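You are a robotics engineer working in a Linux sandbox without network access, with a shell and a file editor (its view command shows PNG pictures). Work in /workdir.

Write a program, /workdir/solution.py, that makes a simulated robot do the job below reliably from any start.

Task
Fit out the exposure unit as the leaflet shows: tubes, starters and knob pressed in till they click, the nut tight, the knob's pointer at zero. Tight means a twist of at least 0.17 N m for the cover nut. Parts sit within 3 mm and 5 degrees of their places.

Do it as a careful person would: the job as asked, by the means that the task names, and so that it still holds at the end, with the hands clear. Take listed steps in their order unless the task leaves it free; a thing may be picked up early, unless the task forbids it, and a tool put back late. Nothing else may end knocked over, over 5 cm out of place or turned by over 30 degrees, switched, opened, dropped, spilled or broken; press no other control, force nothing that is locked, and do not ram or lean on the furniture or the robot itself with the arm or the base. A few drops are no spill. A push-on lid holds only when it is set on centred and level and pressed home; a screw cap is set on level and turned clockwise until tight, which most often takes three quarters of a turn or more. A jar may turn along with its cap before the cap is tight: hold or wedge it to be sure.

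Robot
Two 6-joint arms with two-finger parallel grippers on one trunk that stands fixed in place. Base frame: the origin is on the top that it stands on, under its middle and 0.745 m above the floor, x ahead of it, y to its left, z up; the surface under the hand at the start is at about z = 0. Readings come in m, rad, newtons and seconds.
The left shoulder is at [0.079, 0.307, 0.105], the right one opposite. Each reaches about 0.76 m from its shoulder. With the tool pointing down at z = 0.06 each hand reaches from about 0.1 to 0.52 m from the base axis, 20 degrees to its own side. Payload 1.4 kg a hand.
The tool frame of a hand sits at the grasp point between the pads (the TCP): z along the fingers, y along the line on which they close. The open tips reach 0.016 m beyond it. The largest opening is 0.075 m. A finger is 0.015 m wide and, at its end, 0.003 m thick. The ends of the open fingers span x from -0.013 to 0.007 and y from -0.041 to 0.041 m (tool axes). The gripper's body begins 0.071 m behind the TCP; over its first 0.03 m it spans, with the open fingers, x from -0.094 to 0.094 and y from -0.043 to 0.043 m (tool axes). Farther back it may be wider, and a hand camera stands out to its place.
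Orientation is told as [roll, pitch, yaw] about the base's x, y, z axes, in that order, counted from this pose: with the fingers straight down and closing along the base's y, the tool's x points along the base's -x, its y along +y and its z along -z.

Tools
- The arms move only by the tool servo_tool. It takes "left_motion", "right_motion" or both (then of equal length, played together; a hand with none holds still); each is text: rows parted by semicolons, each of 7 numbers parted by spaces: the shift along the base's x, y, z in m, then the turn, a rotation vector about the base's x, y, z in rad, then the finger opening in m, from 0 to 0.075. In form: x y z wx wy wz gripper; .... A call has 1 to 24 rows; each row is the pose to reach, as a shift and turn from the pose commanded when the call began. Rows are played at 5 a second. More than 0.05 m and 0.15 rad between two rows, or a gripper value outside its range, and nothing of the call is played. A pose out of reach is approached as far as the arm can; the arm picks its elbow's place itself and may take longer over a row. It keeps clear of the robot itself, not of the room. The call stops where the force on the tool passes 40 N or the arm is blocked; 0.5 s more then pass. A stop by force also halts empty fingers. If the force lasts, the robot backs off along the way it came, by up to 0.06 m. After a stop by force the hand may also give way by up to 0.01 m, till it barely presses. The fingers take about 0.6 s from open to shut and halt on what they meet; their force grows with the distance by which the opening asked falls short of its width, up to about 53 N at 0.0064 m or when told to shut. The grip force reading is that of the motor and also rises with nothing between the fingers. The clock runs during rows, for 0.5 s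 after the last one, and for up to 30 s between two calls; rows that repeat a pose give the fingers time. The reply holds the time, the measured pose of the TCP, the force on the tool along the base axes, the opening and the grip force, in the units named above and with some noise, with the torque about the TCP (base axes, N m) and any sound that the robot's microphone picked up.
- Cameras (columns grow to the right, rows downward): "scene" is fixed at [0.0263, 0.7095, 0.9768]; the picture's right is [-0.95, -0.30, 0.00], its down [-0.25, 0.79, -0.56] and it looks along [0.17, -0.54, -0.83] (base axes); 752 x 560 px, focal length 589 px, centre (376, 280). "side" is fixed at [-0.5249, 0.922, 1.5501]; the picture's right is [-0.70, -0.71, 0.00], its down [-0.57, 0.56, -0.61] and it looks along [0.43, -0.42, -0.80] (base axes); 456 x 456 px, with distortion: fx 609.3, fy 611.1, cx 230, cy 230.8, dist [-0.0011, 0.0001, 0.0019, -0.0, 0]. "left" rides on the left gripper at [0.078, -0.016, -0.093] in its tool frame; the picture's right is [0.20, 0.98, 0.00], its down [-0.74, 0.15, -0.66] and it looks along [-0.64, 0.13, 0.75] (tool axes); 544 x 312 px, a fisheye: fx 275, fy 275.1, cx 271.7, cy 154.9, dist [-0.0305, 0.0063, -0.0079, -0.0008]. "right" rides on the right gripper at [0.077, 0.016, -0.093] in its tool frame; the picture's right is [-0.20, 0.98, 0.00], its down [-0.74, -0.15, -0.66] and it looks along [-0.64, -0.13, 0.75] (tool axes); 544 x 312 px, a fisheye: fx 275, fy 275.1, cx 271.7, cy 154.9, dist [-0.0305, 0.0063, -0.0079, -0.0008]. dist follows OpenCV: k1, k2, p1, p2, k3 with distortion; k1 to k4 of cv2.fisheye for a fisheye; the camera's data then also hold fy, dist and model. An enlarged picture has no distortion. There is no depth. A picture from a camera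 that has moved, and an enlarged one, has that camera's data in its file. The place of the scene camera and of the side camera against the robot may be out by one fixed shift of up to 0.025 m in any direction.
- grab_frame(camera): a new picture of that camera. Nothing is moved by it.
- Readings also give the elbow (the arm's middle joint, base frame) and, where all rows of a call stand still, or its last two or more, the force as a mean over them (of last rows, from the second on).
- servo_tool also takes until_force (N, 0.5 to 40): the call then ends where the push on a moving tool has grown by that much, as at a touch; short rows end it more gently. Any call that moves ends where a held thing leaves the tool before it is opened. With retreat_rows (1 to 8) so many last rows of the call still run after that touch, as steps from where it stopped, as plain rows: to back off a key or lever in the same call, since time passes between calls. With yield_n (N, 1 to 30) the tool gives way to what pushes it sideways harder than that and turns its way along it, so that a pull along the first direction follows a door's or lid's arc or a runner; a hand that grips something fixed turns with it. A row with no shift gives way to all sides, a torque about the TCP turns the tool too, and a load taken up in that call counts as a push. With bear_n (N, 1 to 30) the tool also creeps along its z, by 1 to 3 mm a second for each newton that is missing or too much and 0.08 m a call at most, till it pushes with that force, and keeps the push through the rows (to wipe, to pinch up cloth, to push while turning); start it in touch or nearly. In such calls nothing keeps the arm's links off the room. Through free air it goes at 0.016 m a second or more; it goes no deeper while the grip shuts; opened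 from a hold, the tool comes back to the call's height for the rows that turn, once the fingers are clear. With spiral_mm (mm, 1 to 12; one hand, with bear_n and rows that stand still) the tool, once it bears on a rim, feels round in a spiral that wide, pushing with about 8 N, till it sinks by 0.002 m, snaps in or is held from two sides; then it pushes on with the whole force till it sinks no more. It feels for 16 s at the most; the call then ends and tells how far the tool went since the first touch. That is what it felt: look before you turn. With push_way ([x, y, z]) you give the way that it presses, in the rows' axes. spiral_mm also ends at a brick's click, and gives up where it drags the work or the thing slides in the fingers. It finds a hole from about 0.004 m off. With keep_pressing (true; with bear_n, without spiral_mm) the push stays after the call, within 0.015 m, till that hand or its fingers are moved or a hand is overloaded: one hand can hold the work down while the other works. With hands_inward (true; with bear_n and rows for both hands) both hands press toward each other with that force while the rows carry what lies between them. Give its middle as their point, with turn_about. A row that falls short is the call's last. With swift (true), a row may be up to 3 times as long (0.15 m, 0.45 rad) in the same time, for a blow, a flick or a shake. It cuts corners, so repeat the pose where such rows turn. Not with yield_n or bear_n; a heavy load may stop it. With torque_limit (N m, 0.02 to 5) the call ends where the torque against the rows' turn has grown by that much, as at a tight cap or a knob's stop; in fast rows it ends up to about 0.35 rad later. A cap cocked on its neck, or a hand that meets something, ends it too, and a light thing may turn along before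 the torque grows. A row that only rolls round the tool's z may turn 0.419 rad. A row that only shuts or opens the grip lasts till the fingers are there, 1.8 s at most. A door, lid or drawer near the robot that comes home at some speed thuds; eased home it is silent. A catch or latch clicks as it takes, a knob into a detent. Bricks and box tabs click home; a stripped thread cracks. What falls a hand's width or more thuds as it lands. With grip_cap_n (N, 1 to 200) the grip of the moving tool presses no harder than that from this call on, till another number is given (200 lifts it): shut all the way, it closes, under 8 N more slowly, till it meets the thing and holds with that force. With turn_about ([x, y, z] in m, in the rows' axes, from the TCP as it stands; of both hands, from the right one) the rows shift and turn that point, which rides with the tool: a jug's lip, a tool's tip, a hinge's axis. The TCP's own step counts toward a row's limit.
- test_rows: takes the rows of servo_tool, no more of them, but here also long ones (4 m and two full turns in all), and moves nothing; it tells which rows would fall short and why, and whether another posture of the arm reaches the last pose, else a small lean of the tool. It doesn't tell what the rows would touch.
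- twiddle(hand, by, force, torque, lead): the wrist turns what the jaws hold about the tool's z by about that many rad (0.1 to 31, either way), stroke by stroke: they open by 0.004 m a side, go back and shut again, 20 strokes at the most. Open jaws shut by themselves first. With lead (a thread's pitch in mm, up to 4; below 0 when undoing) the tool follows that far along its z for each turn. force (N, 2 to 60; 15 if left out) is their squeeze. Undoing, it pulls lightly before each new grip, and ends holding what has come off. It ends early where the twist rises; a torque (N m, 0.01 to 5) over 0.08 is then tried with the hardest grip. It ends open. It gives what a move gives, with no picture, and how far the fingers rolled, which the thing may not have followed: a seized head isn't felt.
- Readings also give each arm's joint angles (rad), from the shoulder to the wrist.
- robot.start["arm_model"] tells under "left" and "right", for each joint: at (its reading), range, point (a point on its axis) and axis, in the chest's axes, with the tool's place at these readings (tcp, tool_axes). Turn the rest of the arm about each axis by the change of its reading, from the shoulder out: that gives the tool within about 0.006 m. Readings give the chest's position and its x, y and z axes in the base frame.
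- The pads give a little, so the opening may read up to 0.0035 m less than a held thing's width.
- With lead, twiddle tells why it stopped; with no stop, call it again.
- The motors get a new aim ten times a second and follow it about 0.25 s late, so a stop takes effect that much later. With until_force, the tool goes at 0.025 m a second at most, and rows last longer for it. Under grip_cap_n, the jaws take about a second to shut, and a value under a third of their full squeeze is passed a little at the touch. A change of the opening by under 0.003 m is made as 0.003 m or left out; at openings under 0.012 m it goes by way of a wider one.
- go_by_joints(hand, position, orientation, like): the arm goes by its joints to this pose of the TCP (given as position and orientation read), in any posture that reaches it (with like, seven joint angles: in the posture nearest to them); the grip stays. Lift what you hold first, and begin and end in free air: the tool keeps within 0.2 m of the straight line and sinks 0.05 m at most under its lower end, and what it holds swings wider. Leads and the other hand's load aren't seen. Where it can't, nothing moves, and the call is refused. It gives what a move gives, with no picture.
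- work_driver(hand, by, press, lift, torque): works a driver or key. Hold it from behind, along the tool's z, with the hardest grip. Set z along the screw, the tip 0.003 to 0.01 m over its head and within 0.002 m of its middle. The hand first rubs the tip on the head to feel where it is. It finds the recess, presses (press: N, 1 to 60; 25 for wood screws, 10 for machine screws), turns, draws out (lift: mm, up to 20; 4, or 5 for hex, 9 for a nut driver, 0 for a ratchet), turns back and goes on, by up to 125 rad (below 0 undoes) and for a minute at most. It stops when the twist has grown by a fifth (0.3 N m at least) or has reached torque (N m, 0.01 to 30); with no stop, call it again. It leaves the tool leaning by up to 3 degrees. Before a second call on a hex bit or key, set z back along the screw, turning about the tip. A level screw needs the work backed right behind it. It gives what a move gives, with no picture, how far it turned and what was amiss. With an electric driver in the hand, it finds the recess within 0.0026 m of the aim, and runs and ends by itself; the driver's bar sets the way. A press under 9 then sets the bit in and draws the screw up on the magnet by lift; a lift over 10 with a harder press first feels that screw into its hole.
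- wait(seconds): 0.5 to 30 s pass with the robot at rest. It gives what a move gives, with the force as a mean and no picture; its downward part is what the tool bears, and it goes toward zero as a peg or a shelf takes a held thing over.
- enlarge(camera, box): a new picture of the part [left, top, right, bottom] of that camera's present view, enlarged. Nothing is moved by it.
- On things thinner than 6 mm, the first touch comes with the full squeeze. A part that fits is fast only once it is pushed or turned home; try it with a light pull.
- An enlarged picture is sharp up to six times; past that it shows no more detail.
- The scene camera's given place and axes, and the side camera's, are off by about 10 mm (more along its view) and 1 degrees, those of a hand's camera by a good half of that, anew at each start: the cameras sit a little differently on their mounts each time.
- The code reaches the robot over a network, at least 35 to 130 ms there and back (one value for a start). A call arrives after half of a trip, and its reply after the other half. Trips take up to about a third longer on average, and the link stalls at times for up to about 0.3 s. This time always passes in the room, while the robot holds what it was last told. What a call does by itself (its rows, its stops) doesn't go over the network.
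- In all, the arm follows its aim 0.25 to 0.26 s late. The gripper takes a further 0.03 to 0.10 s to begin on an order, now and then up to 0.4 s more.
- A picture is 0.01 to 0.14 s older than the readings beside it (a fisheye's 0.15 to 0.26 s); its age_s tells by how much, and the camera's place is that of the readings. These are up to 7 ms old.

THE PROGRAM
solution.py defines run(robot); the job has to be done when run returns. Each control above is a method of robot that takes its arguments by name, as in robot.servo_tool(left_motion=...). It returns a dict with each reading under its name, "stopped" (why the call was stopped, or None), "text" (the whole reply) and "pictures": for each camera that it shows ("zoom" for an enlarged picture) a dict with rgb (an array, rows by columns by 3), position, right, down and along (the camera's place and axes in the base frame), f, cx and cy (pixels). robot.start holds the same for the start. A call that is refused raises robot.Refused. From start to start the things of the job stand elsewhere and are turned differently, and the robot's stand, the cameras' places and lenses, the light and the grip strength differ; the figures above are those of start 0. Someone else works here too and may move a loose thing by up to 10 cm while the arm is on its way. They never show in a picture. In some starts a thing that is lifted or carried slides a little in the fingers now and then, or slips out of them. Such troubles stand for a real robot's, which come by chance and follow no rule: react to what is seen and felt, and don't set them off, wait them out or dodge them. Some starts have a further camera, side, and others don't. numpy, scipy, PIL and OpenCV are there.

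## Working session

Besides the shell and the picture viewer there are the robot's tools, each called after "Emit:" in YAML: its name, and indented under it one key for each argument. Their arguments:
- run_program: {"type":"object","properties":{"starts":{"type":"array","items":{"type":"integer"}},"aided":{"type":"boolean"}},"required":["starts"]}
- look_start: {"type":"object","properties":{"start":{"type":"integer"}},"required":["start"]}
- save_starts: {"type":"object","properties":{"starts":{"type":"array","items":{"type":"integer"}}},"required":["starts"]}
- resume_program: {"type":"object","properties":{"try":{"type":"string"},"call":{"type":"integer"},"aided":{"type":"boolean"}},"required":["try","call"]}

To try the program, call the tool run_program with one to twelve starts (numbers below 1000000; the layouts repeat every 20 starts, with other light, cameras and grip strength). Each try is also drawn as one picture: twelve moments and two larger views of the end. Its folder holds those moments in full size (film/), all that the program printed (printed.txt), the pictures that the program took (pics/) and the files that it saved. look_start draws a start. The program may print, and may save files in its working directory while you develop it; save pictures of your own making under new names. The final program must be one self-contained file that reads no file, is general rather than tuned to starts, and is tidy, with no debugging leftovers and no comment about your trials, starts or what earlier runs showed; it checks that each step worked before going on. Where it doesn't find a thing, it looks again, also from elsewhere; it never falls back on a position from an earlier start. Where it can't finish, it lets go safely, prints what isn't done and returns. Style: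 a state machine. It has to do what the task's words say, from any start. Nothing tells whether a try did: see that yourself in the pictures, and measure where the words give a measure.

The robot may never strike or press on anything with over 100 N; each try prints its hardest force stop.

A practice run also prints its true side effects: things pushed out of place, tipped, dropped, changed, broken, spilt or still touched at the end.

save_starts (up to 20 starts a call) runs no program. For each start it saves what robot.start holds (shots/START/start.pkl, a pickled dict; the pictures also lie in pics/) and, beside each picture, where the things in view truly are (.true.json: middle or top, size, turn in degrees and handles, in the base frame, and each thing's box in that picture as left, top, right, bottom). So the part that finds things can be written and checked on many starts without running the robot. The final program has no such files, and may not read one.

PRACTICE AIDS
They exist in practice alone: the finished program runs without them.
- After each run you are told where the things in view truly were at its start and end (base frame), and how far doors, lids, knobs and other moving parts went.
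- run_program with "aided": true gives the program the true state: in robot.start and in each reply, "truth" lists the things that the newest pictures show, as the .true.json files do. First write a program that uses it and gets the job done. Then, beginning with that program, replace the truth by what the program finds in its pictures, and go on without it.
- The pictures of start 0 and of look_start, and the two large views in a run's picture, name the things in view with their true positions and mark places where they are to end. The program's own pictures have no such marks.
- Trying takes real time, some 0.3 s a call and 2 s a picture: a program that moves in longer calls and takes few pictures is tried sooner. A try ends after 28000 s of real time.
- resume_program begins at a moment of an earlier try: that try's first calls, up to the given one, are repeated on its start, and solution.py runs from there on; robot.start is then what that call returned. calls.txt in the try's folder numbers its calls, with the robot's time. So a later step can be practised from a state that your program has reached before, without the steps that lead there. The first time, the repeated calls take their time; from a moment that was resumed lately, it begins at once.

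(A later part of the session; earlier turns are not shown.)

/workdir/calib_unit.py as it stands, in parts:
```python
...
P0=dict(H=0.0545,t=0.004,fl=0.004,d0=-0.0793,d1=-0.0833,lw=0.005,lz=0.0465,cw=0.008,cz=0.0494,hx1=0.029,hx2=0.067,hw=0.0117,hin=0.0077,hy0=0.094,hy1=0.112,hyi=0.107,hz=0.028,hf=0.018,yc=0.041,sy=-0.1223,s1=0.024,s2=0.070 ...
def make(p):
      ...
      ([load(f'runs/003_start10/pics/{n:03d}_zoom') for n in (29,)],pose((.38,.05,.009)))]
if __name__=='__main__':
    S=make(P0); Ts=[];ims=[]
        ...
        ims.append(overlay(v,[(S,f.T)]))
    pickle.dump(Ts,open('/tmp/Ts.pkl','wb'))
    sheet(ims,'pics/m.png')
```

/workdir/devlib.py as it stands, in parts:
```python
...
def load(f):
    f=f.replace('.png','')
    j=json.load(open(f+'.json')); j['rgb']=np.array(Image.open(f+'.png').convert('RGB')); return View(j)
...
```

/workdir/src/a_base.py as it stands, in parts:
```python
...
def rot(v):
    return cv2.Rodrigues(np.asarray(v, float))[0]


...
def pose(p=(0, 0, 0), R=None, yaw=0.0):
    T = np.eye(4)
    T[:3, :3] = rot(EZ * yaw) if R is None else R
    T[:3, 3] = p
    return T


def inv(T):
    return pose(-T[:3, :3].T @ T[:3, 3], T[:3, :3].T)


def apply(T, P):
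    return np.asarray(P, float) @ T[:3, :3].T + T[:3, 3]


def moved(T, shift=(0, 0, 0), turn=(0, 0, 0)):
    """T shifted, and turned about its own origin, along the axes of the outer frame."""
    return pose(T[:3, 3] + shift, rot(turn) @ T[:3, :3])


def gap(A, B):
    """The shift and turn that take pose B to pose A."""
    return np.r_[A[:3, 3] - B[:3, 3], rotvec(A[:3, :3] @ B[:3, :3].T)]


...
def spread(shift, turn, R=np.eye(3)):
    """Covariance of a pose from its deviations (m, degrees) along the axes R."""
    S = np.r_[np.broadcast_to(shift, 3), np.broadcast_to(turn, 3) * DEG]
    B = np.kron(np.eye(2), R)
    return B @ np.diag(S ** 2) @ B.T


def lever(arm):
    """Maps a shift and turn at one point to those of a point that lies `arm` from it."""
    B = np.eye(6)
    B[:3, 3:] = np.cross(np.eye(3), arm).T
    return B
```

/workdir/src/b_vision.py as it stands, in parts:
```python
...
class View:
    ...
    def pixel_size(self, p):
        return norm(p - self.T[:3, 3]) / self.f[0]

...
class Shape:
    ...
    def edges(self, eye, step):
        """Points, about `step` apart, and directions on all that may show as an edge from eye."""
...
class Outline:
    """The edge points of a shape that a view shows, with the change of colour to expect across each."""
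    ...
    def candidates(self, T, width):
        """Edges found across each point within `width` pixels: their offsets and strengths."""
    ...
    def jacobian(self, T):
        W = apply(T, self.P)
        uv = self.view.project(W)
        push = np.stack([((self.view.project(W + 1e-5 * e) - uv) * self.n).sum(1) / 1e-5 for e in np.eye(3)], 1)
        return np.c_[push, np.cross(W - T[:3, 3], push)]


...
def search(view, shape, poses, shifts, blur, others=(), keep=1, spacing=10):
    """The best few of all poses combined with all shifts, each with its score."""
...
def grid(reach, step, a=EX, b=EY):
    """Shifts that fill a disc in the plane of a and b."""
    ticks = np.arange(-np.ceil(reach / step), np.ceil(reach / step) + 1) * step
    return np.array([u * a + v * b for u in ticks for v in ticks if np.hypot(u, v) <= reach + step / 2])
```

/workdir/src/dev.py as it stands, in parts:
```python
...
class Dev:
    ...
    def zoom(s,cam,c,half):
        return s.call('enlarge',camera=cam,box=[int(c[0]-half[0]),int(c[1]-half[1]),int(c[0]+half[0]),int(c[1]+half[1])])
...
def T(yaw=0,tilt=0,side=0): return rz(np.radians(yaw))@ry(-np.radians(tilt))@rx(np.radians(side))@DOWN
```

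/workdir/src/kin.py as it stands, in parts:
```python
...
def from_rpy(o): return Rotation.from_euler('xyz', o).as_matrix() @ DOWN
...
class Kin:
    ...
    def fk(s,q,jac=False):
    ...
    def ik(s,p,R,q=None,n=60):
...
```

```bash
cd /workdir; ls runs; cut -c1-170 runs/*start9/printed.txt
```

```text
002_start2
003_start10
004_start0
004_start9
1 t 1.8 left [0.3098, 0.1473, 0.14] [-0.005, -0.154, -0.019] F [2.3, -1.5, 0.9] T [-0.04, 0.04, 0.0] g 0.075 0.1 
2 t 3.4 left [0.3028, 0.146, 0.1265] [-0.026, -0.017, -0.282] F [-2.7, 1.3, -2.1] T [0.04, -0.03, 0.0] g 0.075 0.0 
4 t 5.2 left [0.2712, -0.0107, 0.1509] [0.209, -0.162, -0.868] F [-2.2, 3.6, -1.7] T [-0.05, 0.0, 0.02] g 0.075 0.1 
6 t 7.3 left [0.2423, 0.0702, 0.1355] [0.218, -0.22, -1.546] F [0.5, -2.0, 0.8] T [0.07, 0.0, 0.07] g 0.075 0.2 
8 t 9.3 left [0.4124, 0.1722, 0.1427] [-0.134, -0.324, -0.976] F [-1.9, 0.7, -1.4] T [0.05, -0.07, 0.05] g 0.075 0.1 
10 t 11.0 left [0.3664, 0.1472, 0.1448] [-0.102, -0.168, -0.62] F [3.7, -0.6, 1.3] T [-0.02, -0.01, -0.02] g 0.075 0.0 
12 t 13.0 left [0.2437, -0.0212, 0.1301] [0.031, -0.073, -0.754] F [-1.5, 3.3, -1.8] T [-0.07, 0.01, 0.01] g 0.075 0.0 
14 t 14.9 left [0.3825, 0.0675, 0.1193] [-0.152, -0.029, -0.212] F [-3.7, 2.0, -2.1] T [0.03, -0.04, -0.03] g 0.075 0.0 
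16 t 17.1 left [0.3405, 0.1298, 0.1236] [-0.195, -0.159, 0.653] F [1.7, -1.0, 0.8] T [-0.03, 0.04, -0.05] g 0.075 0.0 
18 t 20.0 left [0.2848, 0.1986, 0.1506] [-0.059, -0.279, -0.576] F [1.5, -1.3, 2.0] T [0.03, -0.11, 0.05] g 0.075 0.1 
20 t 21.6 left [0.297, 0.0702, 0.108] [-0.117, -0.377, -0.234] F [-2.1, 1.7, -2.0] T [-0.03, 0.05, -0.04] g 0.075 0.0 
22 t 23.1 left [0.3184, 0.1271, 0.1176] [-0.004, -0.157, -0.309] F [-1.9, 1.4, -2.1] T [0.0, -0.04, 0.03] g 0.075 0.0 
24 t 24.7 left [0.2546, -0.0186, 0.1414] [0.03, -0.314, -0.552] F [-1.4, 3.4, -0.9] T [-0.07, 0.02, -0.02] g 0.075 0.1 
26 t 27.4 left [0.2694, 0.0645, 0.116] [-0.147, -0.066, 0.499] F [1.4, -2.7, 1.3] T [0.05, 0.01, -0.02] g 0.075 0.2 
28 t 28.9 left [0.2566, 0.0223, 0.1183] [-0.145, -0.056, 0.18] F [-2.3, 2.4, -0.9] T [0.02, -0.06, 0.04] g 0.075 0.0 
30 t 30.4 left [0.2881, -0.0534, 0.1529] [-0.255, -0.207, 0.267] F [-0.7, 3.5, -2.4] T [-0.08, -0.03, -0.04] g 0.075 0.0 
32 t 32.6 left [0.3261, 0.1118, 0.1176] [-0.187, 0.057, -0.506] F [-3.5, 1.5, -3.2] T [0.09, -0.07, 0.02] g 0.075 0.1 
time 58.27312159538269
34 t 34.5 left [0.3099, 0.1451, 0.1387] [-0.017, -0.14, -0.042] F [0.8, -1.8, 1.1] T [-0.02, 0.07, -0.01] g 0.075 0.1 
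35 t 36.6 left [0.2965, 0.4226, 0.1473] [0.018, -0.183, 0.04] F [-2.3, -1.1, -1.9] T [0.04, -0.03, 0.04] g 0.075 0.1 
37 t 38.7 right [0.3729, -0.0663, 0.1186] [0.216, 0.049, -0.279] F [-1.0, 0.0, -0.3] T [-0.07, -0.02, 0.05] g 0.075 0.1 
39 t 41.4 right [0.2994, -0.0801, 0.139] [0.086, -0.131, 0.742] F [2.9, 1.8, 1.6] T [0.01, 0.05, 0.0] g 0.075 0.0 
41 t 44.0 right [0.361, -0.1572, 0.1339] [0.019, -0.241, 1.806] F [-2.5, -1.3, -1.5] T [0.02, -0.01, -0.07] g 0.075 0.1 
43 t 46.5 right [0.2762, -0.1491, 0.1373] [0.049, -0.168, 0.868] F [2.6, 1.1, 1.6] T [0.02, 0.04, 0.04] g 0.075 0.1 
45 t 48.7 right [0.2696, -0.0512, 0.1249] [-0.094, -0.19, 1.683] F [-1.2, -2.4, -1.0] T [-0.01, 0.06, -0.03] g 0.075 0.0 
47 t 50.8 right [0.2745, -0.0901, 0.1298] [-0.253, -0.168, 1.119] F [1.8, 3.2, 1.5] T [-0.02, 0.04, 0.02] g 0.075 0.0 
49 t 52.6 right [0.4139, -0.1998, 0.155] [0.059, -0.375, 1.44] F [-2.7, -0.9, -2.1] T [-0.05, 0.01, -0.06] g 0.075 0.1 
51 t 54.5 right [0.2648, -0.1063, 0.1317] [0.134, -0.121, 1.133] F [2.6, 1.5, 1.2] T [0.01, 0.03, 0.0] g 0.075 0.2 
53 t 56.3 right [0.2737, -0.1332, 0.1403] [0.199, 0.003, 0.621] F [-3.1, -1.7, -1.6] T [0.0, -0.11, 0.05] g 0.075 0.0 
55 t 58.2 right [0.2722, -0.0993, 0.1312] [-0.162, -0.028, 0.995] F [2.3, 3.2, 1.4] T [0.02, 0.06, -0.04] g 0.075 0.1 
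time 43.37683343887329
57 t 59.8 right [0.2976, -0.1089, 0.1223] [-0.047, -0.089, 0.567] F [-2.6, -1.6, -0.3] T [-0.07, -0.01, 0.01] g 0.075 0.1 
58 t 60.8 right [0.2998, -0.0999, 0.1202] [-0.002, -0.09, 0.519] F [-2.6, -1.4, -1.3] T [0.01, 0.02, 0.03] g 0.075 0.0 
59 t 61.8 right [0.2999, -0.0996, 0.1198] [0.0, -0.09, 0.517] F [-1.7, -1.7, -2.0] T [-0.05, -0.01, 0.05] g 0.075 0.0 
60 t 62.8 right [0.3012, -0.0986, 0.1205] [0.0, -0.094, 0.515] F [-2.6, -1.5, -0.4] T [-0.03, -0.02, 0.05] g 0.075 0.1 
61 t 63.7 right [0.3028, -0.0989, 0.1202] [0.0, -0.094, 0.513] F [-2.3, -1.4, -1.5] T [-0.05, 0.0, 0.02] g 0.075 0.1 
62 t 64.7 right [0.3029, -0.0989, 0.1202] [0.0, -0.094, 0.513] F [-2.3, -1.8, -0.6] T [-0.01, 0.05, 0.01] g 0.075 0.2 
63 t 65.7 right [0.303, -0.0988, 0.1203] [0.002, -0.094, 0.513] F [-1.2, -1.2, -0.8] T [-0.06, -0.01, -0.01] g 0.075 0.1 
64 t 66.6 right [0.3031, -0.0987, 0.1204] [0.002, -0.096, 0.511] F [-1.5, -0.6, 0.0] T [-0.07, 0.01, 0.07] g 0.075 0.0 
65 t 67.6 right [0.3031, -0.0986, 0.1206] [0.002, -0.096, 0.511] F [-0.6, -1.4, -0.6] T [-0.04, 0.03, 0.02] g 0.075 0.0 
66 t 68.6 right [0.3031, -0.0985, 0.1206] [0.002, -0.096, 0.511] F [-1.2, -0.2, 0.3] T [-0.07, 0.01, 0.03] g 0.075 0.1 
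67 t 69.5 right [0.3028, -0.0982, 0.1205] [0.002, -0.096, 0.513] F [-0.6, -0.1, 0.0] T [-0.03, -0.02, 0.04] g 0.075 0.0 
68 t 70.5 right [0.3027, -0.0979, 0.1206] [0.002, -0.096, 0.511] F [0.4, -0.1, 1.0] T [-0.04, 0.0, 0.03] g 0.075 0.1 
69 t 71.5 right [0.3023, -0.0975, 0.1205] [0.002, -0.096, 0.511] F [-0.7, -0.4, 1.0] T [-0.04, 0.01, 0.06] g 0.075 0.1 
70 t 72.4 right [0.302, -0.0971, 0.1205] [0.002, -0.096, 0.51] F [0.0, -1.0, -0.6] T [-0.03, -0.01, 0.02] g 0.075 0.1 
71 t 73.4 right [0.3018, -0.0967, 0.1207] [0.004, -0.096, 0.51] F [-0.3, -1.5, 0.1] T [-0.06, 0.02, 0.02] g 0.075 0.2 
72 t 74.4 right [0.3016, -0.0964, 0.1206] [0.004, -0.096, 0.51] F [-0.8, -1.6, -0.3] T [-0.04, 0.03, 0.0] g 0.075 0.1 
73 t 75.3 right [0.3017, -0.0964, 0.1207] [0.004, -0.096, 0.51] F [0.6, 0.0, -0.6] T [-0.05, -0.02, 0.05] g 0.075 0.1 
74 t 76.3 right [0.3018, -0.0965, 0.1207] [0.004, -0.096, 0.51] F [0.3, -0.4, -0.3] T [-0.08, -0.02, -0.01] g 0.075 0.2 
75 t 77.3 right [0.3022, -0.0971, 0.1208] [0.004, -0.096, 0.508] F [-0.9, -0.1, 0.6] T [-0.07, 0.0, 0.0] g 0.075 0.1 
76 t 78.2 right [0.3025, -0.0974, 0.1209] [0.004, -0.096, 0.506] F [1.5, 1.2, 0.2] T [-0.04, 0.02, 0.03] g 0.075 0.1 
77 t 79.2 right [0.3025, -0.0975, 0.1208] [0.004, -0.096, 0.506] F [0.1, 1.1, 0.2] T [-0.08, -0.02, 0.0] g 0.075 0.1 
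78 t 80.2 right [0.3028, -0.0977, 0.1209] [0.004, -0.098, 0.506] F [0.9, 0.0, 1.5] T [-0.07, -0.03, 0.0] g 0.075 0.0 
79 t 81.2 right [0.3027, -0.0978, 0.1209] [0.004, -0.096, 0.506] F [1.0, 0.8, 0.2] T [-0.07, 0.0, -0.02] g 0.075 0.0 
80 t 82.1 right [0.3027, -0.0978, 0.1209] [0.004, -0.096, 0.506] F [1.5, 0.5, -0.2] T [-0.05, 0.0, 0.04] g 0.075 0.1 
81 t 83.1 right [0.3026, -0.0979, 0.1209] [0.004, -0.096, 0.506] F [-1.6, 0.2, -0.3] T [0.0, -0.04, -0.02] g 0.075 0.1 
82 t 84.1 right [0.3026, -0.0978, 0.121] [0.004, -0.096, 0.506] F [0.3, 0.3, -0.7] T [-0.03, -0.01, 0.03] g 0.075 0.1 
83 t 85.0 right [0.3026, -0.0978, 0.121] [0.005, -0.096, 0.506] F [0.7, 0.2, -0.7] T [-0.04, -0.03, -0.01] g 0.075 0.1 
84 t 86.0 right [0.3027, -0.0977, 0.121] [0.005, -0.098, 0.504] F [-0.3, 0.5, -0.1] T [-0.02, 0.0, 0.02] g 0.075 0.1 
85 t 87.0 right [0.3027, -0.0977, 0.1209] [0.005, -0.098, 0.504] F [0.0, 0.9, 1.1] T [-0.05, -0.01, 0.01] g 0.075 0.1 
86 t 87.9 right [0.3027, -0.0977, 0.1209] [0.005, -0.098, 0.504] F [1.6, 1.0, 1.6] T [-0.05, 0.01, 0.0] g 0.075 0.2 
87 t 88.9 right [0.3034, -0.0969, 0.1208] [0.006, -0.101, 0.504] F [1.0, 1.2, 1.1] T [-0.02, 0.0, -0.01] g 0.075 0.2 
88 t 89.9 right [0.3043, -0.0967, 0.1203] [0.005, -0.105, 0.504] F [1.3, 1.5, 2.6] T [-0.07, -0.06, 0.01] g 0.075 0.0 
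time 33.54947066307068
```

```bash
cd /workdir; cat > calib_unit2.py <<'EOF'
exec(open('/workdir/calib_unit.py').read().split("if __name__")[0])
from scipy.spatial import cKDTree
Ts=pickle.load(open('/tmp/Ts.pkl','rb'))
sets=[(v,T) for (v,_),T in zip(sets,Ts)]
S=make(P0); info=[]
for run,U in (('004_start0',(.33,.1,.009)),('004_start9',(.38,.05,.009))):
    log=pickle.load(open(f'runs/{run}/log.pkl','rb'))
    ent=[e for e in log if e['call']=='enlarge']
    for f,e in zip(sorted(glob.glob(f'runs/{run}/pics/*zoom.png')),ent):
        v=load(f); T=pose(U); px=v.pixel_size(T[:3,3])
        best=search(v,S,[T],grid(0.025,3*px,v.T[:3,0],v.T[:3,1]),3,keep=2,spacing=16)
        ft=Fit([v],S,best[0][1],spread(0.02,4),widths=(16,10,6,3,1.5,1))
        print(f[-12:],round(best[0][0],2),round(ft.support,2),ft.points,gap(ft.T,T))
        sets.append(([v],ft.T)); info.append((run,f,e,U))
names=list(P0); p=dict(P0); Ts=[T for _,T in sets]
for it in range(5):
    S=make(p); A=np.zeros((len(names),)*2); g=np.zeros(len(names)); 
    Sp=[make({**p,n:p[n]+1e-6}) for n in names]
    for k,(views,_) in enumerate(sets):
        ft=Fit(views,S,Ts[k],spread(0.02,4),widths=(2,1)); Ts[k]=T=ft.T
        Js=[];Jp=[];r=[];w=[]
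        for v in views:
            o=Outline(v,S,T,spacing=5); eye=apply(inv(T),v.T[:3,3]); step=5*v.pixel_size(T[:3,3])
            P=S.edges(eye,step)[0]; idx=cKDTree(P).query(o.P)[1]; J=o.jacobian(T)
            cols=[]
            for s in Sp:
                Q=s.edges(eye,step)[0]
                cols.append((((Q-P)[idx]/1e-6)@T[:3,:3].T*J[:,:3]).sum(1) if len(Q)==len(P) else np.zeros(len(idx)))
            off,st=o.candidates(T,6); sg=(2.5,2,1.5,1.2,1)[it]
            near=st*np.exp(-.5*(off/sg)**2); su=near.sum(1)
            Js.append(J);Jp.append(np.array(cols).T);r.append((near*off).sum(1)/(su+1e-9));w.append(su/(su+.25))
        J=np.vstack(Js);Q=np.vstack(Jp);r=np.concatenate(r);w=np.concatenate(w)
        M=np.linalg.solve(J.T@(J*w[:,None]),(J*w[:,None]).T); Q=Q-J@(M@Q); r=r-J@(M@r)
        A+=Q.T@(Q*w[:,None]); g+=Q.T@(w*r)
    d=np.linalg.solve(A+np.eye(len(names))*1e6,g)
    p={n:p[n]+1.3*x for n,x in zip(names,d)}
    print({n:round(x*1000,2) for n,x in p.items()})
pickle.dump([(i,T) for i,T in zip(info,Ts[4:])],open('calib_views.pkl','wb'))
EOF
time python3 calib_unit2.py | sed 's/np.float64//g'
```

```text
003_zoom.png 0.3 0.4 940 [-0.0096  0.0085 -0.0127  0.0261  0.0639 -0.0318]
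006_zoom.png 0.44 0.64 719 [ 0.0113  0.021  -0.0027  0.0587  0.0213 -0.0215]
008_zoom.png 0.46 0.63 643 [ 0.008   0.0136 -0.0075  0.084   0.0131 -0.0124]
010_zoom.png 0.45 0.57 691 [-0.0092  0.0029 -0.0067  0.0123  0.0791 -0.0238]
013_zoom.png 0.39 0.6 758 [ 0.006   0.017  -0.0012  0.0399  0.0399 -0.0236]
015_zoom.png 0.44 0.54 719 [-0.0079  0.0087 -0.0093  0.0232  0.0861 -0.0167]
017_zoom.png 0.35 0.47 691 [ 0.0086  0.0174 -0.0044  0.0509  0.0243 -0.0168]
020_zoom.png 0.39 0.55 879 [-0.0048  0.0087 -0.0072  0.0251  0.0528 -0.0221]
022_zoom.png 0.32 0.53 666 [-0.0057  0.0102 -0.0143  0.0183  0.0591 -0.0079]
025_zoom.png 0.4 0.47 798 [-0.0101  0.007  -0.0177  0.0377  0.0538 -0.0228]
027_zoom.png 0.41 0.56 938 [ 0.0039  0.0133 -0.0146  0.047   0.037  -0.0061]
029_zoom.png 0.28 0.34 1039 [-0.0059  0.0116 -0.0131  0.0214  0.0594 -0.0304]
032_zoom.png 0.44 0.67 688 [ 0.0097  0.0188 -0.0059  0.0563  0.0213 -0.0146]
034_zoom.png 0.37 0.55 1077 [-0.0034  0.013  -0.0157  0.0367  0.0536 -0.0148]
036_zoom.png 0.32 0.49 922 [ 0.0066  0.0217  0.      0.0704  0.0313 -0.0291]
039_zoom.png 0.33 0.43 1072 [ 0.0006  0.0111 -0.0122  0.0364  0.0485 -0.0287]
045_zoom.png 0.35 0.47 756 [ 0.0057 -0.0023 -0.0104  0.0274  0.0816 -0.0727]
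047_zoom.png 0.42 0.62 867 [-0.0032 -0.0085 -0.0181  0.0107  0.0842 -0.0709]
049_zoom.png 0.38 0.65 693 [-0.0095  0.0098  0.005   0.0356  0.1095 -0.057 ]
052_zoom.png 0.35 0.52 833 [-0.0008 -0.0155 -0.0203  0.0009  0.0863 -0.0904]
054_zoom.png 0.32 0.6 997 [-0.0109  0.0023 -0.0007  0.0098  0.116  -0.0755]
056_zoom.png 0.34 0.52 1037 [ 0.0007 -0.0051 -0.0094  0.0145  0.0865 -0.0864]
059_zoom.png 0.38 0.62 827 [-0.0065  0.0009 -0.0035  0.0178  0.0993 -0.0739]
061_zoom.png 0.36 0.46 808 [ 0.0063 -0.0061 -0.0113  0.0175  0.088  -0.0912]
063_zoom.png 0.35 0.54 802 [-0.0096 -0.0091 -0.0172 -0.0066  0.09   -0.064 ]
066_zoom.png 0.33 0.52 968 [ 0.0034 -0.0098 -0.0138  0.018   0.0742 -0.0871]
003_zoom.png 0.27 0.39 899 [ 0.0006 -0.0005  0.0004  0.0229  0.0007 -0.0691]
006_zoom.png 0.42 0.63 790 [ 0.0197  0.0008  0.0152  0.0415 -0.0378 -0.0472]
008_zoom.png 0.42 0.6 676 [ 0.0098 -0.0102  0.0138  0.0513 -0.0421 -0.0349]
010_zoom.png 0.42 0.59 685 [-0.0025  0.001  -0.0005  0.0331  0.0177 -0.0468]
013_zoom.png 0.39 0.55 827 [ 0.005   0.0043  0.0015  0.0595 -0.     -0.0289]
015_zoom.png 0.37 0.49 707 [ 0.0178 -0.0008  0.014   0.033  -0.0339 -0.036 ]
017_zoom.png 0.37 0.51 927 [ 0.0098 -0.0001  0.0039  0.0219 -0.0088 -0.0503]
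020_zoom.png 0.36 0.54 664 [ 0.01    0.0111 -0.0023  0.0522 -0.0133 -0.0194]
022_zoom.png 0.37 0.46 810 [ 0.0008  0.0037 -0.0022  0.0579 -0.0183 -0.0497]
024_zoom.png 0.42 0.49 1016 [ 0.0153  0.0022  0.0078  0.0529 -0.0427 -0.01  ]
027_zoom.png 0.34 0.41 1051 [ 0.0024  0.0043  0.0004  0.0412  0.0024 -0.0545]
029_zoom.png 0.44 0.67 710 [ 0.0204  0.0013  0.0158  0.0367 -0.0452 -0.0275]
031_zoom.png 0.4 0.52 927 [ 0.012   0.0036  0.0047  0.0267 -0.0233 -0.0349]
034_zoom.png 0.28 0.4 1126 [ 0.0136  0.0002  0.0066  0.0372 -0.0252 -0.0533]
036_zoom.png 0.44 0.54 895 [ 0.0194  0.0063  0.0139  0.0472 -0.0434 -0.027 ]
038_zoom.png 0.4 0.45 1222 [ 0.004  -0.0009  0.0038  0.0447 -0.0043 -0.0648]
044_zoom.png 0.32 0.56 642 [ 0.0039  0.0151  0.0119  0.0464 -0.0581 -0.0238]
047_zoom.png 0.29 0.4 953 [-0.0019  0.0144  0.0163  0.0492 -0.0546  0.016 ]
049_zoom.png 0.48 0.61 799 [ 0.0068  0.0069  0.0111  0.0317 -0.0615  0.0161]
052_zoom.png 0.33 0.39 823 [ 0.0067  0.0087  0.0202  0.0414 -0.0571 -0.0182]
054_zoom.png 0.35 0.51 803 [ 0.0009  0.0192  0.0198  0.0625 -0.0547  0.0125]
056_zoom.png 0.31 0.46 997 [ 0.0022  0.0131  0.0226  0.0671 -0.0476 -0.0252]
059_zoom.png 0.48 0.59 677 [-0.0051  0.0017  0.0066  0.0218 -0.0445  0.0265]
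061_zoom.png 0.3 0.48 943 [ 0.0071  0.009   0.0179  0.0464 -0.0559 -0.0237]
063_zoom.png 0.38 0.44 794 [ 0.0014  0.0073  0.0155  0.041  -0.043  -0.0141]
066_zoom.png 0.27 0.4 985 [ 0.0013  0.0171  0.0197  0.0635 -0.0437  0.0106]
{'H': (55.66), 't': (3.77), 'fl': (6.36), 'd0': (-79.21), 'd1': (-82.97), 'lw': (5.06), 'lz': (47.82), 'cw': (7.69), 'cz': (49.34), 'hx1': (29.05), 'hx2': (67.01), 'hw': (11.82), 'hin': (8.3), 'hy0': (94.32), 'hy1': (112.15), 'hyi': (107.02), 'hz': (31.64), 'hf': (19.2), 'yc': (41.08), 'sy': (-122.14), 's1': (24.05), 's2': (69.12), 'sr': (14.5), 'sb': (11.12), 'sz': (16.11), 'sf': (7.45), 'pr': (2.31), 'pz': (66.23)}
{'H': (55.28), 't': (3.89), 'fl': (6.42), 'd0': (-79.1), 'd1': (-82.94), 'lw': (5.04), 'lz': (47.22), 'cw': (7.17), 'cz': (47.65), 'hx1': (29.02), 'hx2': (67.0), 'hw': (11.87), 'hin': (8.57), 'hy0': (94.22), 'hy1': (111.93), 'hyi': (107.22), 'hz': (31.9), 'hf': (19.42), 'yc': (41.04), 'sy': (-122.07), 's1': (24.01), 's2': (69.07), 'sr': (14.5), 'sb': (11.09), 'sz': (16.06), 'sf': (7.66), 'pr': (2.25), 'pz': (65.69)}
{'H': (55.1), 't': (3.93), 'fl': (6.37), 'd0': (-79.04), 'd1': (-82.99), 'lw': (5.02), 'lz': (47.01), 'cw': (7.05), 'cz': (46.93), 'hx1': (29.01), 'hx2': (66.99), 'hw': (11.9), 'hin': (8.54), 'hy0': (94.19), 'hy1': (111.91), 'hyi': (107.28), 'hz': (31.79), 'hf': (19.37), 'yc': (41.02), 'sy': (-122.06), 's1': (24.01), 's2': (69.06), 'sr': (14.51), 'sb': (11.1), 'sz': (16.06), 'sf': (7.8), 'pr': (2.36), 'pz': (65.62)}
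{'H': (55.05), 't': (3.94), 'fl': (6.36), 'd0': (-79.03), 'd1': (-83.01), 'lw': (5.02), 'lz': (47.01), 'cw': (7.07), 'cz': (46.96), 'hx1': (29.01), 'hx2': (66.99), 'hw': (11.91), 'hin': (8.53), 'hy0': (94.18), 'hy1': (111.9), 'hyi': (107.27), 'hz': (31.8), 'hf': (19.37), 'yc': (41.02), 'sy': (-122.05), 's1': (24.01), 's2': (69.05), 'sr': (14.51), 'sb': (11.1), 'sz': (16.06), 'sf': (7.89), 'pr': (2.47), 'pz': (65.71)}
{'H': (55.02), 't': (3.94), 'fl': (6.34), 'd0': (-79.03), 'd1': (-83.01), 'lw': (5.03), 'lz': (47.0), 'cw': (7.07), 'cz': (46.95), 'hx1': (29.01), 'hx2': (66.99), 'hw': (11.92), 'hin': (8.53), 'hy0': (94.18), 'hy1': (111.9), 'hyi': (107.27), 'hz': (31.8), 'hf': (19.36), 'yc': (41.02), 'sy': (-122.04), 's1': (24.01), 's2': (69.04), 'sr': (14.52), 'sb': (11.1), 'sz': (16.06), 'sf': (7.91), 'pr': (2.57), 'pz': (65.69)}
real	5m48.690s
user	5m55.488s
sys	0m1.457s
```

```bash
cd /workdir
cat > err1.py <<'EOF'
exec(open('/workdir/devlib.py').read())
import importlib.util
sys.path.insert(0,'src'); import kin
from scipy.optimize import least_squares
data=pickle.load(open('calib_views.pkl','rb'))
for run,s in (('004_start0',0),('004_start9',9)):
  st=pickle.load(open(f'shots/{s}/start.pkl','rb'))
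  for h in ('left','right'):
    K=kin.Kin(st['arm_model'][h],np.array(st['chest position']))
    rows=[]
    for (r,f,e,U),T in data:
        if r!=run or e['args']['camera']!=h: continue
        v=load(f); S=e['state']
        tool=pose(S[h+'_position'],kin.from_rpy(S[h+'_orientation']))
        q,_=K.ik(tool[:3,3],tool[:3,:3],np.array(S[h+'_joint angles'])[kin.J])
        C=pose(U)@inv(T); rows.append((q,tool,inv(tool)@v.T,C@v.T))
    M=rows[0][2]
    print(run,h,'mount',M[:3,3],np.std([r[2][:3,3] for r in rows],0))
    def model(x,q,mode):
        p,R,Jm,Ps,As=K.fk(q,True)
        masses=[(1.0,(Ps[1]+Ps[2])/2,1),(0.9,(Ps[2]+Ps[3])/2,2),(0.45,Ps[3],2),(0.4,Ps[4],3),(0.9,Ps[5]+0.05*R[:,2],5)]
        tau=np.array([sum(As[i]@np.cross(c-Ps[i],[0,0,-9.8*m]) for m,c,j in masses if j>=i) for i in range(6)])
        dq=x[:6]+(x[12:18]*tau if mode>0 else 0)
        p,R=K.fk(q+dq)
        B=pose(x[18:21],rot(x[21:24])) if mode>1 else np.eye(4)
        return B@pose(p,R)@M@pose(x[6:9],rot(x[9:12]))
    for mode in (0,1,2):
        def res(x): return np.r_[np.concatenate([gap(r[3],model(x,r[0],mode))*[1,1,1,.2,.2,.2]/.001 for r in rows]),x[:6]/.04,x[6:9]/.005,x[9:12]/.01,x[12:18]/.02,x[18:21]/.003,x[21:]/.01]
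        s=least_squares(res,np.zeros(24)); E=np.array([gap(r[3],model(s.x,r[0],mode)) for r in rows])
        print(' mode',mode,'rms',E.std(0),'\n   dq',s.x[:6],'mount',s.x[6:12],'\n   comp',s.x[12:18],'base',s.x[18:])
        if mode==1 and h=='left':
            for r,e in zip(rows,E):
                Jm=K.fk(r[0],True)[2]; e2=lever(r[1][:3,3]-r[3][:3,3])@e
                print('     ',e2*1000,np.linalg.solve(Jm,e2)*1000)
EOF
python3 err1.py
```

```text
004_start0 left mount [ 0.0778 -0.0162 -0.0934] [0.0002 0.0003 0.0003]
 mode 0 rms [0.0017 0.0032 0.0024 0.0049 0.0053 0.0051] 
   dq [ 0.0216 -0.0259  0.079  -0.1105  0.0038  0.0443] mount [-0.0029  0.0124 -0.0178 -0.0065 -0.0015 -0.003 ] 
   comp [0. 0. 0. 0. 0. 0.] base [0. 0. 0. 0. 0. 0.]
 mode 1 rms [0.0014 0.0034 0.0013 0.0062 0.004  0.0051] 
   dq [ 0.0222 -0.0461  0.1394 -0.1059  0.0037  0.0448] mount [-0.0028  0.0105 -0.0152 -0.0066 -0.0005 -0.0023] 
   comp [ 0.      0.0026 -0.0118  0.019   0.0181  0.    ] base [0. 0. 0. 0. 0. 0.]
      [-1.6713  3.1572  0.2394 -5.1491 -0.3964  7.7583] [-12.3842 -13.5583  11.6837  -0.6244  -4.4461  -4.6535]
      [-0.1533 -2.1361 -1.0632  3.9786  4.0052  3.6862] [  2.0236  12.8271 -11.2299   5.2321  -1.2605   6.0552]
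      [-2.6501 -7.3856  1.4126 15.3103 -3.3113  6.2264] [ 35.2356  34.1802 -29.3067  10.7462  21.7767  36.825 ]
      [ -1.207    1.3543   1.1423  -4.3845 -10.5423   1.0539] [ -4.8092 -15.5399  13.5553  -8.0092  -2.858   -3.6269]
      [-1.9591  1.2731 -0.7955 -7.2806 -3.6256  0.822 ] [ -0.153  -24.9064  44.1594 -26.8587  -2.7006   1.051 ]
      [-1.2778  3.0777  0.5568 -0.9047 -1.516  -3.4903] [ -8.1988  -9.7109   8.1222   0.7023  -1.6498 -11.6081]
      [-1.8151 -3.3233 -1.67    1.8308  3.0562 -1.4945] [ 8.7695 10.8839 -6.2666 -1.3772 -1.3553  7.3782]
      [-0.6725  3.9845 -1.02   -6.9982 -8.4986  4.3814] [-10.2307 -20.5724  30.4837 -19.9331  -2.5068  -5.7488]
      [-1.3743  3.63    0.8957 -5.3124  0.4869 -9.2644] [-16.5718 -10.1772   5.4544   2.5531 -11.8396 -23.5485]
      [-1.342   0.7174  2.609  -3.5688  0.2775  0.1153] [-5.4605 -4.0805 -8.0851 12.164  -4.7316 -4.3585]
      [ 2.1035 -1.1823  0.9863  5.8315  1.3976 -6.5141] [ -0.7413  13.7428 -15.435    6.0957   0.0873  -8.0269]
      [ 0.1869  1.4328  0.3812 -0.7272  0.0458  2.1353] [-5.9217 -2.5619  0.7669  1.3267 -1.0815 -3.6902]
      [ 0.5252 -3.2651 -1.0493  6.7401 -0.0422 -2.3483] [  5.1345  17.2944 -14.2726   3.3384   3.679    1.9968]
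      [-2.1568  0.1058 -0.0815  1.7165 -6.6879 -5.0599] [ 9.6539 -9.4537  7.2772 -1.65    6.4299  3.4922]
      [-0.9503  0.0266 -1.252  -7.196   2.0509  9.3605] [ -0.9619  -7.0435  13.518  -10.5002  -5.9034   7.899 ]
      [-1.7318 -0.3147 -0.9138  5.9966 -4.8864  4.1997] [10.0479 -2.485   5.0451 -0.9321  9.1035 13.3473]
 mode 2 rms [0.0004 0.0005 0.0004 0.0031 0.0023 0.0042] 
   dq [ 0.0189 -0.0024  0.0011 -0.0635 -0.007   0.0245] mount [-0.0011  0.0047 -0.0044 -0.0032 -0.0029 -0.0038] 
   comp [0.     0.0009 0.0002 0.0141 0.0207 0.    ] base [-0.0064  0.0001 -0.0008  0.0016 -0.013   0.0203]
004_start0 right mount [ 0.0773  0.0165 -0.093 ] [0.0002 0.0007 0.0002]
 mode 0 rms [0.0013 0.0018 0.0012 0.0031 0.0045 0.0065] 
   dq [ 0.0378 -0.0104  0.0114 -0.0494  0.0515 -0.0543] mount [-0.0006 -0.     -0.0107  0.0052 -0.0104 -0.0135] 
   comp [0. 0. 0. 0. 0. 0.] base [0. 0. 0. 0. 0. 0.]
 mode 1 rms [0.0012 0.0018 0.001  0.0042 0.003  0.0061] 
   dq [ 0.037  -0.0175  0.022  -0.0487  0.0502 -0.0548] mount [-0.0004 -0.001  -0.0094  0.0024 -0.0116 -0.0147] 
   comp [-0.      0.0011 -0.0028  0.0168  0.0238 -0.    ] base [0. 0. 0. 0. 0. 0.]
 mode 2 rms [0.0005 0.0006 0.0003 0.001  0.002  0.0061] 
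   dq [ 0.0261 -0.0072 -0.0033 -0.0403  0.0417 -0.0749] mount [-0.0039 -0.0028 -0.0071  0.0014 -0.0064 -0.0095] 
   comp [-0.      0.0009 -0.0008  0.0103  0.0219 -0.    ] base [-0.0046  0.0027 -0.0014 -0.0037 -0.0101 -0.0122]
004_start9 left mount [ 0.0774 -0.0155 -0.0933] [0.0003 0.0004 0.0002]
 mode 0 rms [0.0015 0.0016 0.002  0.0057 0.0069 0.0108] 
   dq [-0.0039 -0.0152  0.0611 -0.0608 -0.0365  0.0463] mount [ 0.0022  0.0015 -0.01    0.0013  0.005  -0.0006] 
   comp [0. 0. 0. 0. 0. 0.] base [0. 0. 0. 0. 0. 0.]
 mode 1 rms [0.0016 0.0017 0.0013 0.006  0.0048 0.0106] 
   dq [-0.0043 -0.0329  0.077  -0.0544 -0.0366  0.046 ] mount [ 0.0022 -0.0012 -0.0069 -0.0006  0.0038 -0.0017] 
   comp [-0.      0.002  -0.005   0.0243  0.0424  0.    ] base [0. 0. 0. 0. 0. 0.]
      [ 0.7573  1.9503  0.4624  2.6891 -3.8377 14.815 ] [-5.9531 -3.8663  2.3069 -0.6345  4.4335  8.7657]
      [-2.3269 -0.4518 -2.2228 -1.7521  0.6341  4.6044] [  4.7866  -5.7497  17.2812 -10.4662  -0.2816   9.7622]
      [-1.7057 -0.5991 -0.2181 17.0259 -2.6883 10.6438] [ 13.5108  12.2147 -10.9622  13.4279  17.8129  19.8567]
      [  1.6491   1.8026   2.0904  -3.4999 -12.3046   4.7012] [-5.8075 -7.9192  2.9525 -7.4729 -0.1024 -1.1595]
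      [  0.3048   1.2573   1.0212  -9.0901  -1.1221 -10.3556] [ -6.6906  -4.0536   1.4429  -0.0401 -10.2093 -15.8758]
      [-3.2221 -0.7313 -2.1432 -1.875   2.5485 -8.7183] [  7.2089  -6.4339  18.3312 -12.2919  -3.2334  -1.3153]
      [-1.8444  4.7336 -0.4799  3.7416 -1.7836  1.7642] [ -5.8994 -20.3197  33.8649 -12.5774   3.8041  -4.4766]
      [  0.3425   0.7254   1.4102  -5.4401   1.8428 -17.6992] [ -6.9657   0.9182  -5.6922   2.8781 -11.5246 -22.569 ]
      [ 1.2727 -0.7271  2.3952 -5.5162  0.735   9.9246] [ -2.9041   4.5733 -12.9069   6.0482  -3.3827   8.2322]
      [  1.2808  -0.4049   0.2789   4.0281   4.3194 -15.7772] [ -3.2875   9.7845 -12.1822   6.9175  -7.1731 -17.7178]
      [  3.0924  -0.6705   0.2488  -2.1854 -12.4823   8.94  ] [ -1.2771   0.3015  -1.7051 -10.0188   6.0364   6.8285]
      [-1.5006 -1.683  -1.5947  0.8735  4.0951 -7.9701] [ 4.2515  4.5846  0.0108 -2.2762 -3.9715 -2.8191]
      [-0.5549  0.5886 -0.3215  8.1276  0.396  -8.389 ] [ 2.6769  3.3075 -3.6913  5.9611  4.8701 -6.5766]
      [ 0.9805 -0.4199 -0.8246  0.085   0.4477  8.6392] [-1.4011  2.6837  0.0672 -2.6013  0.8293  7.1988]
      [-0.1531 -0.6058 -0.9102 -4.506   1.1489 -5.9434] [-0.8539 -1.5904  6.9131 -8.8008 -5.5048 -5.3874]
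      [-1.872   0.1494  0.151  -0.1477  0.3522 16.0788] [-0.2681 -9.9714 13.726  -6.5164 -1.1666 16.0523]
 mode 2 rms [0.001  0.0013 0.0006 0.0051 0.004  0.01  ] 
   dq [-0.0011  0.003   0.0202 -0.04   -0.0496  0.0424] mount [ 0.0021 -0.0025 -0.0034  0.0025  0.0044 -0.0008] 
   comp [-0.      0.0004 -0.0014  0.0199  0.0338  0.    ] base [-0.002   0.0049 -0.0023  0.0082 -0.01    0.01  ]
004_start9 right mount [ 0.0777  0.0161 -0.0927] [0.0002 0.0003 0.0001]
 mode 0 rms [0.0017 0.0036 0.0019 0.0061 0.0054 0.0156] 
   dq [-0.0303  0.0364 -0.0394  0.0737 -0.0084 -0.0334] mount [ 0.0012  0.0017  0.0075  0.002  -0.0066 -0.009 ] 
   comp [0. 0. 0. 0. 0. 0.] base [0. 0. 0. 0. 0. 0.]
 mode 1 rms [0.0017 0.0035 0.0016 0.0062 0.0046 0.0155] 
   dq [-0.0303  0.0488 -0.1019  0.0741 -0.0094 -0.0334] mount [ 0.0011  0.0009  0.0083 -0.0007 -0.0069 -0.0092] 
   comp [ 0.     -0.0014  0.0098  0.0187  0.0152 -0.    ] base [0. 0. 0. 0. 0. 0.]
 mode 2 rms [0.0011 0.0009 0.0004 0.0033 0.0047 0.0153] 
   dq [-0.0251 -0.0071 -0.0131  0.0359 -0.0111 -0.0104] mount [ 0.0036  0.0038  0.005  -0.0034 -0.0099 -0.0116] 
   comp [-0.     -0.0007  0.008   0.0111  0.015   0.    ] base [ 0.0072 -0.0042  0.0024 -0.0089  0.0126  0.019 ]
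```

```bash
cd /workdir; cat > err2.py <<'EOF'
exec(open('/workdir/devlib.py').read())
sys.path.insert(0,'src'); import kin
for run,s in (('004_start9',9),):
  st=pickle.load(open(f'shots/{s}/start.pkl','rb')); log=pickle.load(open(f'runs/{run}/log.pkl','rb'))
  for h in ('left','right'):
    K=kin.Kin(st['arm_model'][h],np.array(st['chest position']))
    cmd=pose(st[h+'_position'],kin.from_rpy(st[h+'_orientation'])); q0=K.at
    print(h)
    for e in log:
        if h+'_motion' not in e['args']: continue
        row=np.array(e['args'][h+'_motion'].split(';')[-1].split(),float); cmd=moved(cmd,row[:3],row[3:6])
        S=e['state'];tool=pose(S[h+'_position'],kin.from_rpy(S[h+'_orientation']))
        q,_=K.ik(tool[:3,3],tool[:3,:3],np.array(S[h+'_joint angles'])[kin.J]); qc,er=K.ik(cmd[:3,3],cmd[:3,:3],q)
        Jm=K.fk(q,True)[2]; tau=Jm.T@np.r_[S[h+'_wrist_force'],S[h+'_wrist_torque']]
        f=lambda a,k=1000:' '.join('%5.0f'%(x*k) for x in a)
        print(e['n'],'dq',f(q-q0),'| lag',f(qc-q),'| tau',f(tau,100),round(er,4)); q0=q
EOF
python3 err2.py
```

```text
left
1 dq   507  -338   276   -86    85   478 | lag    -1   -19    20   -15    17    17 | tau     2   -13   -83   -65    -9     7 0.0
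2 dq     0   100   -49    64   -90  -257 | lag    -1    16   -19    14   -20   -19 | tau    10    49   115    64     4    -3 0.0
4 dq   539   282  -479   100   257   -44 | lag     1    20   -23    20    24    -8 | tau   -10    37   114    95    -8     1 0.0
6 dq   -36  -536   725  -367  -155  -705 | lag    -6   -10    15   -16   -17   -17 | tau    18   -10   -63   -44    -4     3 0.0
8 dq  -736   435  -554   252  -389  -174 | lag     3    12   -19    15   -23    -7 | tau    -5    37    72    45    12     7 0.0
10 dq   139   -73    88     6   176   492 | lag     6   -25    14    17    15    20 | tau   -36   -29  -110   -89    13    -9 0.0
12 dq   618   198  -218   104   183   482 | lag    -0    14   -23    21    19    11 | tau   -13    48   109    77     3    -4 0.0
14 dq  -507    99   -96   -17  -185    38 | lag     1    25   -25     4   -21    13 | tau    24    71   131    94     8   -10 0.0
16 dq   -80  -545   709  -335   187   760 | lag    -7   -14    15   -15    15    16 | tau     4   -19   -69   -48    -9     5 0.0
18 dq   -71  -230    96   117  -163 -1272 | lag    -4   -17    14    18   -17   -17 | tau     9   -46  -104   -59    -4     4 0.0
20 dq   367   186    17  -327   190   665 | lag     6    12   -23   -21    21    21 | tau    12    63   133    77    -9    -7 0.0
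22 dq  -176   152  -229   310   -41  -216 | lag    -2    14   -16    13   -14   -16 | tau    -6    55   107    53     6    -1 0.0
24 dq   474   129  -249     9   137   215 | lag    -1    19   -21    13    19    12 | tau   -20    13    99    86     3    -9 0.0
26 dq  -328  -230   386   -52  -163   736 | lag    -1   -19    16   -15   -15    21 | tau    26   -31  -103   -67   -19    12 0.0
28 dq   112   133  -160    35   -40  -203 | lag     4    16   -19    12   -18   -15 | tau    13    22   103    78     7   -10 0.0
30 dq   110   157  -327    10   126   157 | lag     4    25   -25    11    16    11 | tau   -51    72   130    83    25   -20 0.0
32 dq  -422    70    52   245  -284 -1153 | lag     0    26   -29    18   -15   -20 | tau    24    91   147    69    15     1 0.0
34 dq    -4  -316   281  -152   236   456 | lag    -3   -13    13   -13    17    20 | tau    34   -20   -58   -33   -26     7 0.0
35 dq  -964  -137   108   -14  -104  -871 | lag    -0    13   -25     8   -20   -16 | tau    -6    32   100    58     2     8 0.0
right
37 dq   474    10    16  -163  -173   759 | lag    -5     4    -7   -17   -21    18 | tau    28    11    29    22     0    -7 0.0
39 dq   219  -208   165    32    98  -818 | lag     5   -27    23     2    13   -18 | tau   -21   -34  -110   -77     3    -2 0.0
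41 dq  -252   -15    29    80  -148 -1314 | lag    -4    14   -20    15   -15   -23 | tau   -10    37   100    67    -0    18 0.0
43 dq   146  -248   271  -139   147  1085 | lag    11   -18    18   -15    21    27 | tau   -12   -28  -101   -64     4    -8 0.0
45 dq   335   143  -100   -98    32  -467 | lag     7    12   -15   -18    14   -16 | tau   -23    30    95    70     3    11 0.0
47 dq    -9   -71    79   -19   275   538 | lag    -4   -20    16     1    21    25 | tau    33   -29  -122   -84    -7    -4 0.0
49 dq  -706   310  -505   335  -588 -1022 | lag     1    17   -23    26   -23   -29 | tau   -11    61   110    72    14    17 0.0
51 dq   503  -237   400  -145   201   804 | lag     2   -21    12   -11    16    30 | tau   -20   -22   -95   -67     6    -7 0.0
53 dq  -167    35   -52    90   -27   347 | lag   -10    17   -21    15   -22    17 | tau    20    18   103    67     8    -6 0.0
55 dq   313    19     4   -89   355   -61 | lag     2   -22    20   -18    20   -17 | tau    18   -25  -120   -87    -7     2 0.0
57 dq  -175    24    -9   -49   -99   254 | lag    -7    12   -14   -15   -19    20 | tau    13     7    83    76    -1    -2 0.0
58 dq   -10    22   -20    -8   -41    38 | lag    -8    14   -15   -14   -21    15 | tau    22    35   101    69   -11    -2 0.0
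59 dq    -1     1     1    -2    -2     1 | lag    -9    17   -19   -12   -19    12 | tau    -2    57   106    56     9    -8 0.0
60 dq     0     3    -6    -0     1     2 | lag   -11    17   -17   -11   -20     8 | tau    21     8    81    72    -5    -5 0.0
61 dq    -4     4    -4    -0    -0    -2 | lag    -9    16   -17   -10   -20     8 | tau    14    43   102    65    -2    -3 0.0
62 dq    -0     0    -0     0    -0    -0 | lag   -10    19   -20    -9   -21     7 | tau     4    18    89    74    -3    -3 0.0
63 dq    -1     0    -1     0    -2    -1 | lag    -8    16   -16   -10   -18     9 | tau    -6    24    62    42     9    -2 0.0
64 dq     0    -1     1    -2     1     2 | lag    -6    14   -13    -9   -19     9 | tau    23     3    42    43    -4    -7 0.0
65 dq     0     0    -1     1     0     0 | lag    -4    11    -8   -11   -19    11 | tau   -20    20    51    36    13    -6 0.0
66 dq     0     0    -0     0     0     0 | lag    -3     7    -4   -12   -18    12 | tau    22    -5    24    32    -6    -2 0.0
67 dq     1    -0     1    -0    -0    -1 | lag    -2     4    -1   -12   -18    15 | tau    14    -0    13    13    -2    -3 0.0
68 dq     1     0    -1     1     0     3 | lag    -1     1     4   -13   -18    14 | tau    -8   -27   -27    -1     8    -5 0.0
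69 dq     2    -0     1    -0     0     2 | lag    -0     4     0   -12   -18    14 | tau    11   -28    -1    25    -1    -6 0.0
70 dq     1     0    -0     0     0     2 | lag     0     6    -3   -12   -18    14 | tau   -22    18    30    15    16    -6 0.0
71 dq     0     0    -1     0    -2     0 | lag     2     8    -5   -11   -16    16 | tau   -28     1    31    34    19    -7 0.0
72 dq     1     0     0    -0     0     1 | lag     4    11    -8   -11   -16    17 | tau   -22    11    51    44    14    -5 0.0
73 dq    -0     0    -1     0    -0    -0 | lag     1     8    -4   -12   -16    15 | tau    -7    20     4   -11    11    -7 0.0
74 dq    -0     0    -0     0    -0    -0 | lag    -0     5    -1   -12   -16    13 | tau   -17    12    11     3    16    -2 0.0
75 dq    -2    -0     0     0    -0    -0 | lag    -0     3     2   -13   -16    11 | tau    16   -15     9    24    -3     1 0.0
76 dq    -1     0    -1     0     0     1 | lag    -1     1     6   -14   -17     9 | tau     2     1   -47   -42     2    -2 0.0
77 dq    -0    -0     1    -0    -0    -0 | lag    -3    -2     8   -14   -17     6 | tau    25    -1   -20   -15    -6     3 0.0
78 dq    -1    -1     1    -2     0    -1 | lag    -5    -3    10   -13   -17     5 | tau   -18   -41   -50   -12    16    -3 0.0
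79 dq    -0     1    -1     2    -0    -0 | lag    -5    -4     7   -11   -17     5 | tau    -3     1   -31   -26     6     2 0.0
80 dq     0     0     0     0     0     0 | lag    -5    -4     3    -7   -17     5 | tau   -14    11   -28   -33    13    -6 0.0
81 dq    -0    -1     1    -0    -0    -0 | lag    -4    -3    -1    -3   -17     5 | tau    35     4    31    24   -17     6 0.0
82 dq     0     0    -1     0     0     0 | lag    -5    -3    -5     0   -17     5 | tau     4    22     7   -11     2    -3 0.0
83 dq    -0    -0     0    -0    -1    -0 | lag    -4    -3    -1    -4   -16     6 | tau   -10    22     0   -18    10    -0 0.0
84 dq     0    -1     2    -2     1     2 | lag    -4    -2     2    -5   -17     4 | tau    20     4     2    -1    -8     0 0.0
85 dq     0    -0     0    -0     0     0 | lag    -4    -2     5    -9   -17     4 | tau    23   -29   -37    -9    -8     2 0.0
86 dq     0     0     0     0     0     0 | lag    -4    -2     9   -13   -17     4 | tau    -8   -40   -78   -39     6     0 0.0
87 dq     0     1    -1    -3    -0     0 | lag    -5    -3    14   -14   -16     3 | tau     8   -29   -61   -34    -4     3 0.0
88 dq    -0    -0     2    -6     2    -0 | lag    -4    -3    16   -12   -18     4 | tau    11   -75  -108   -43     2     1 0.0
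```

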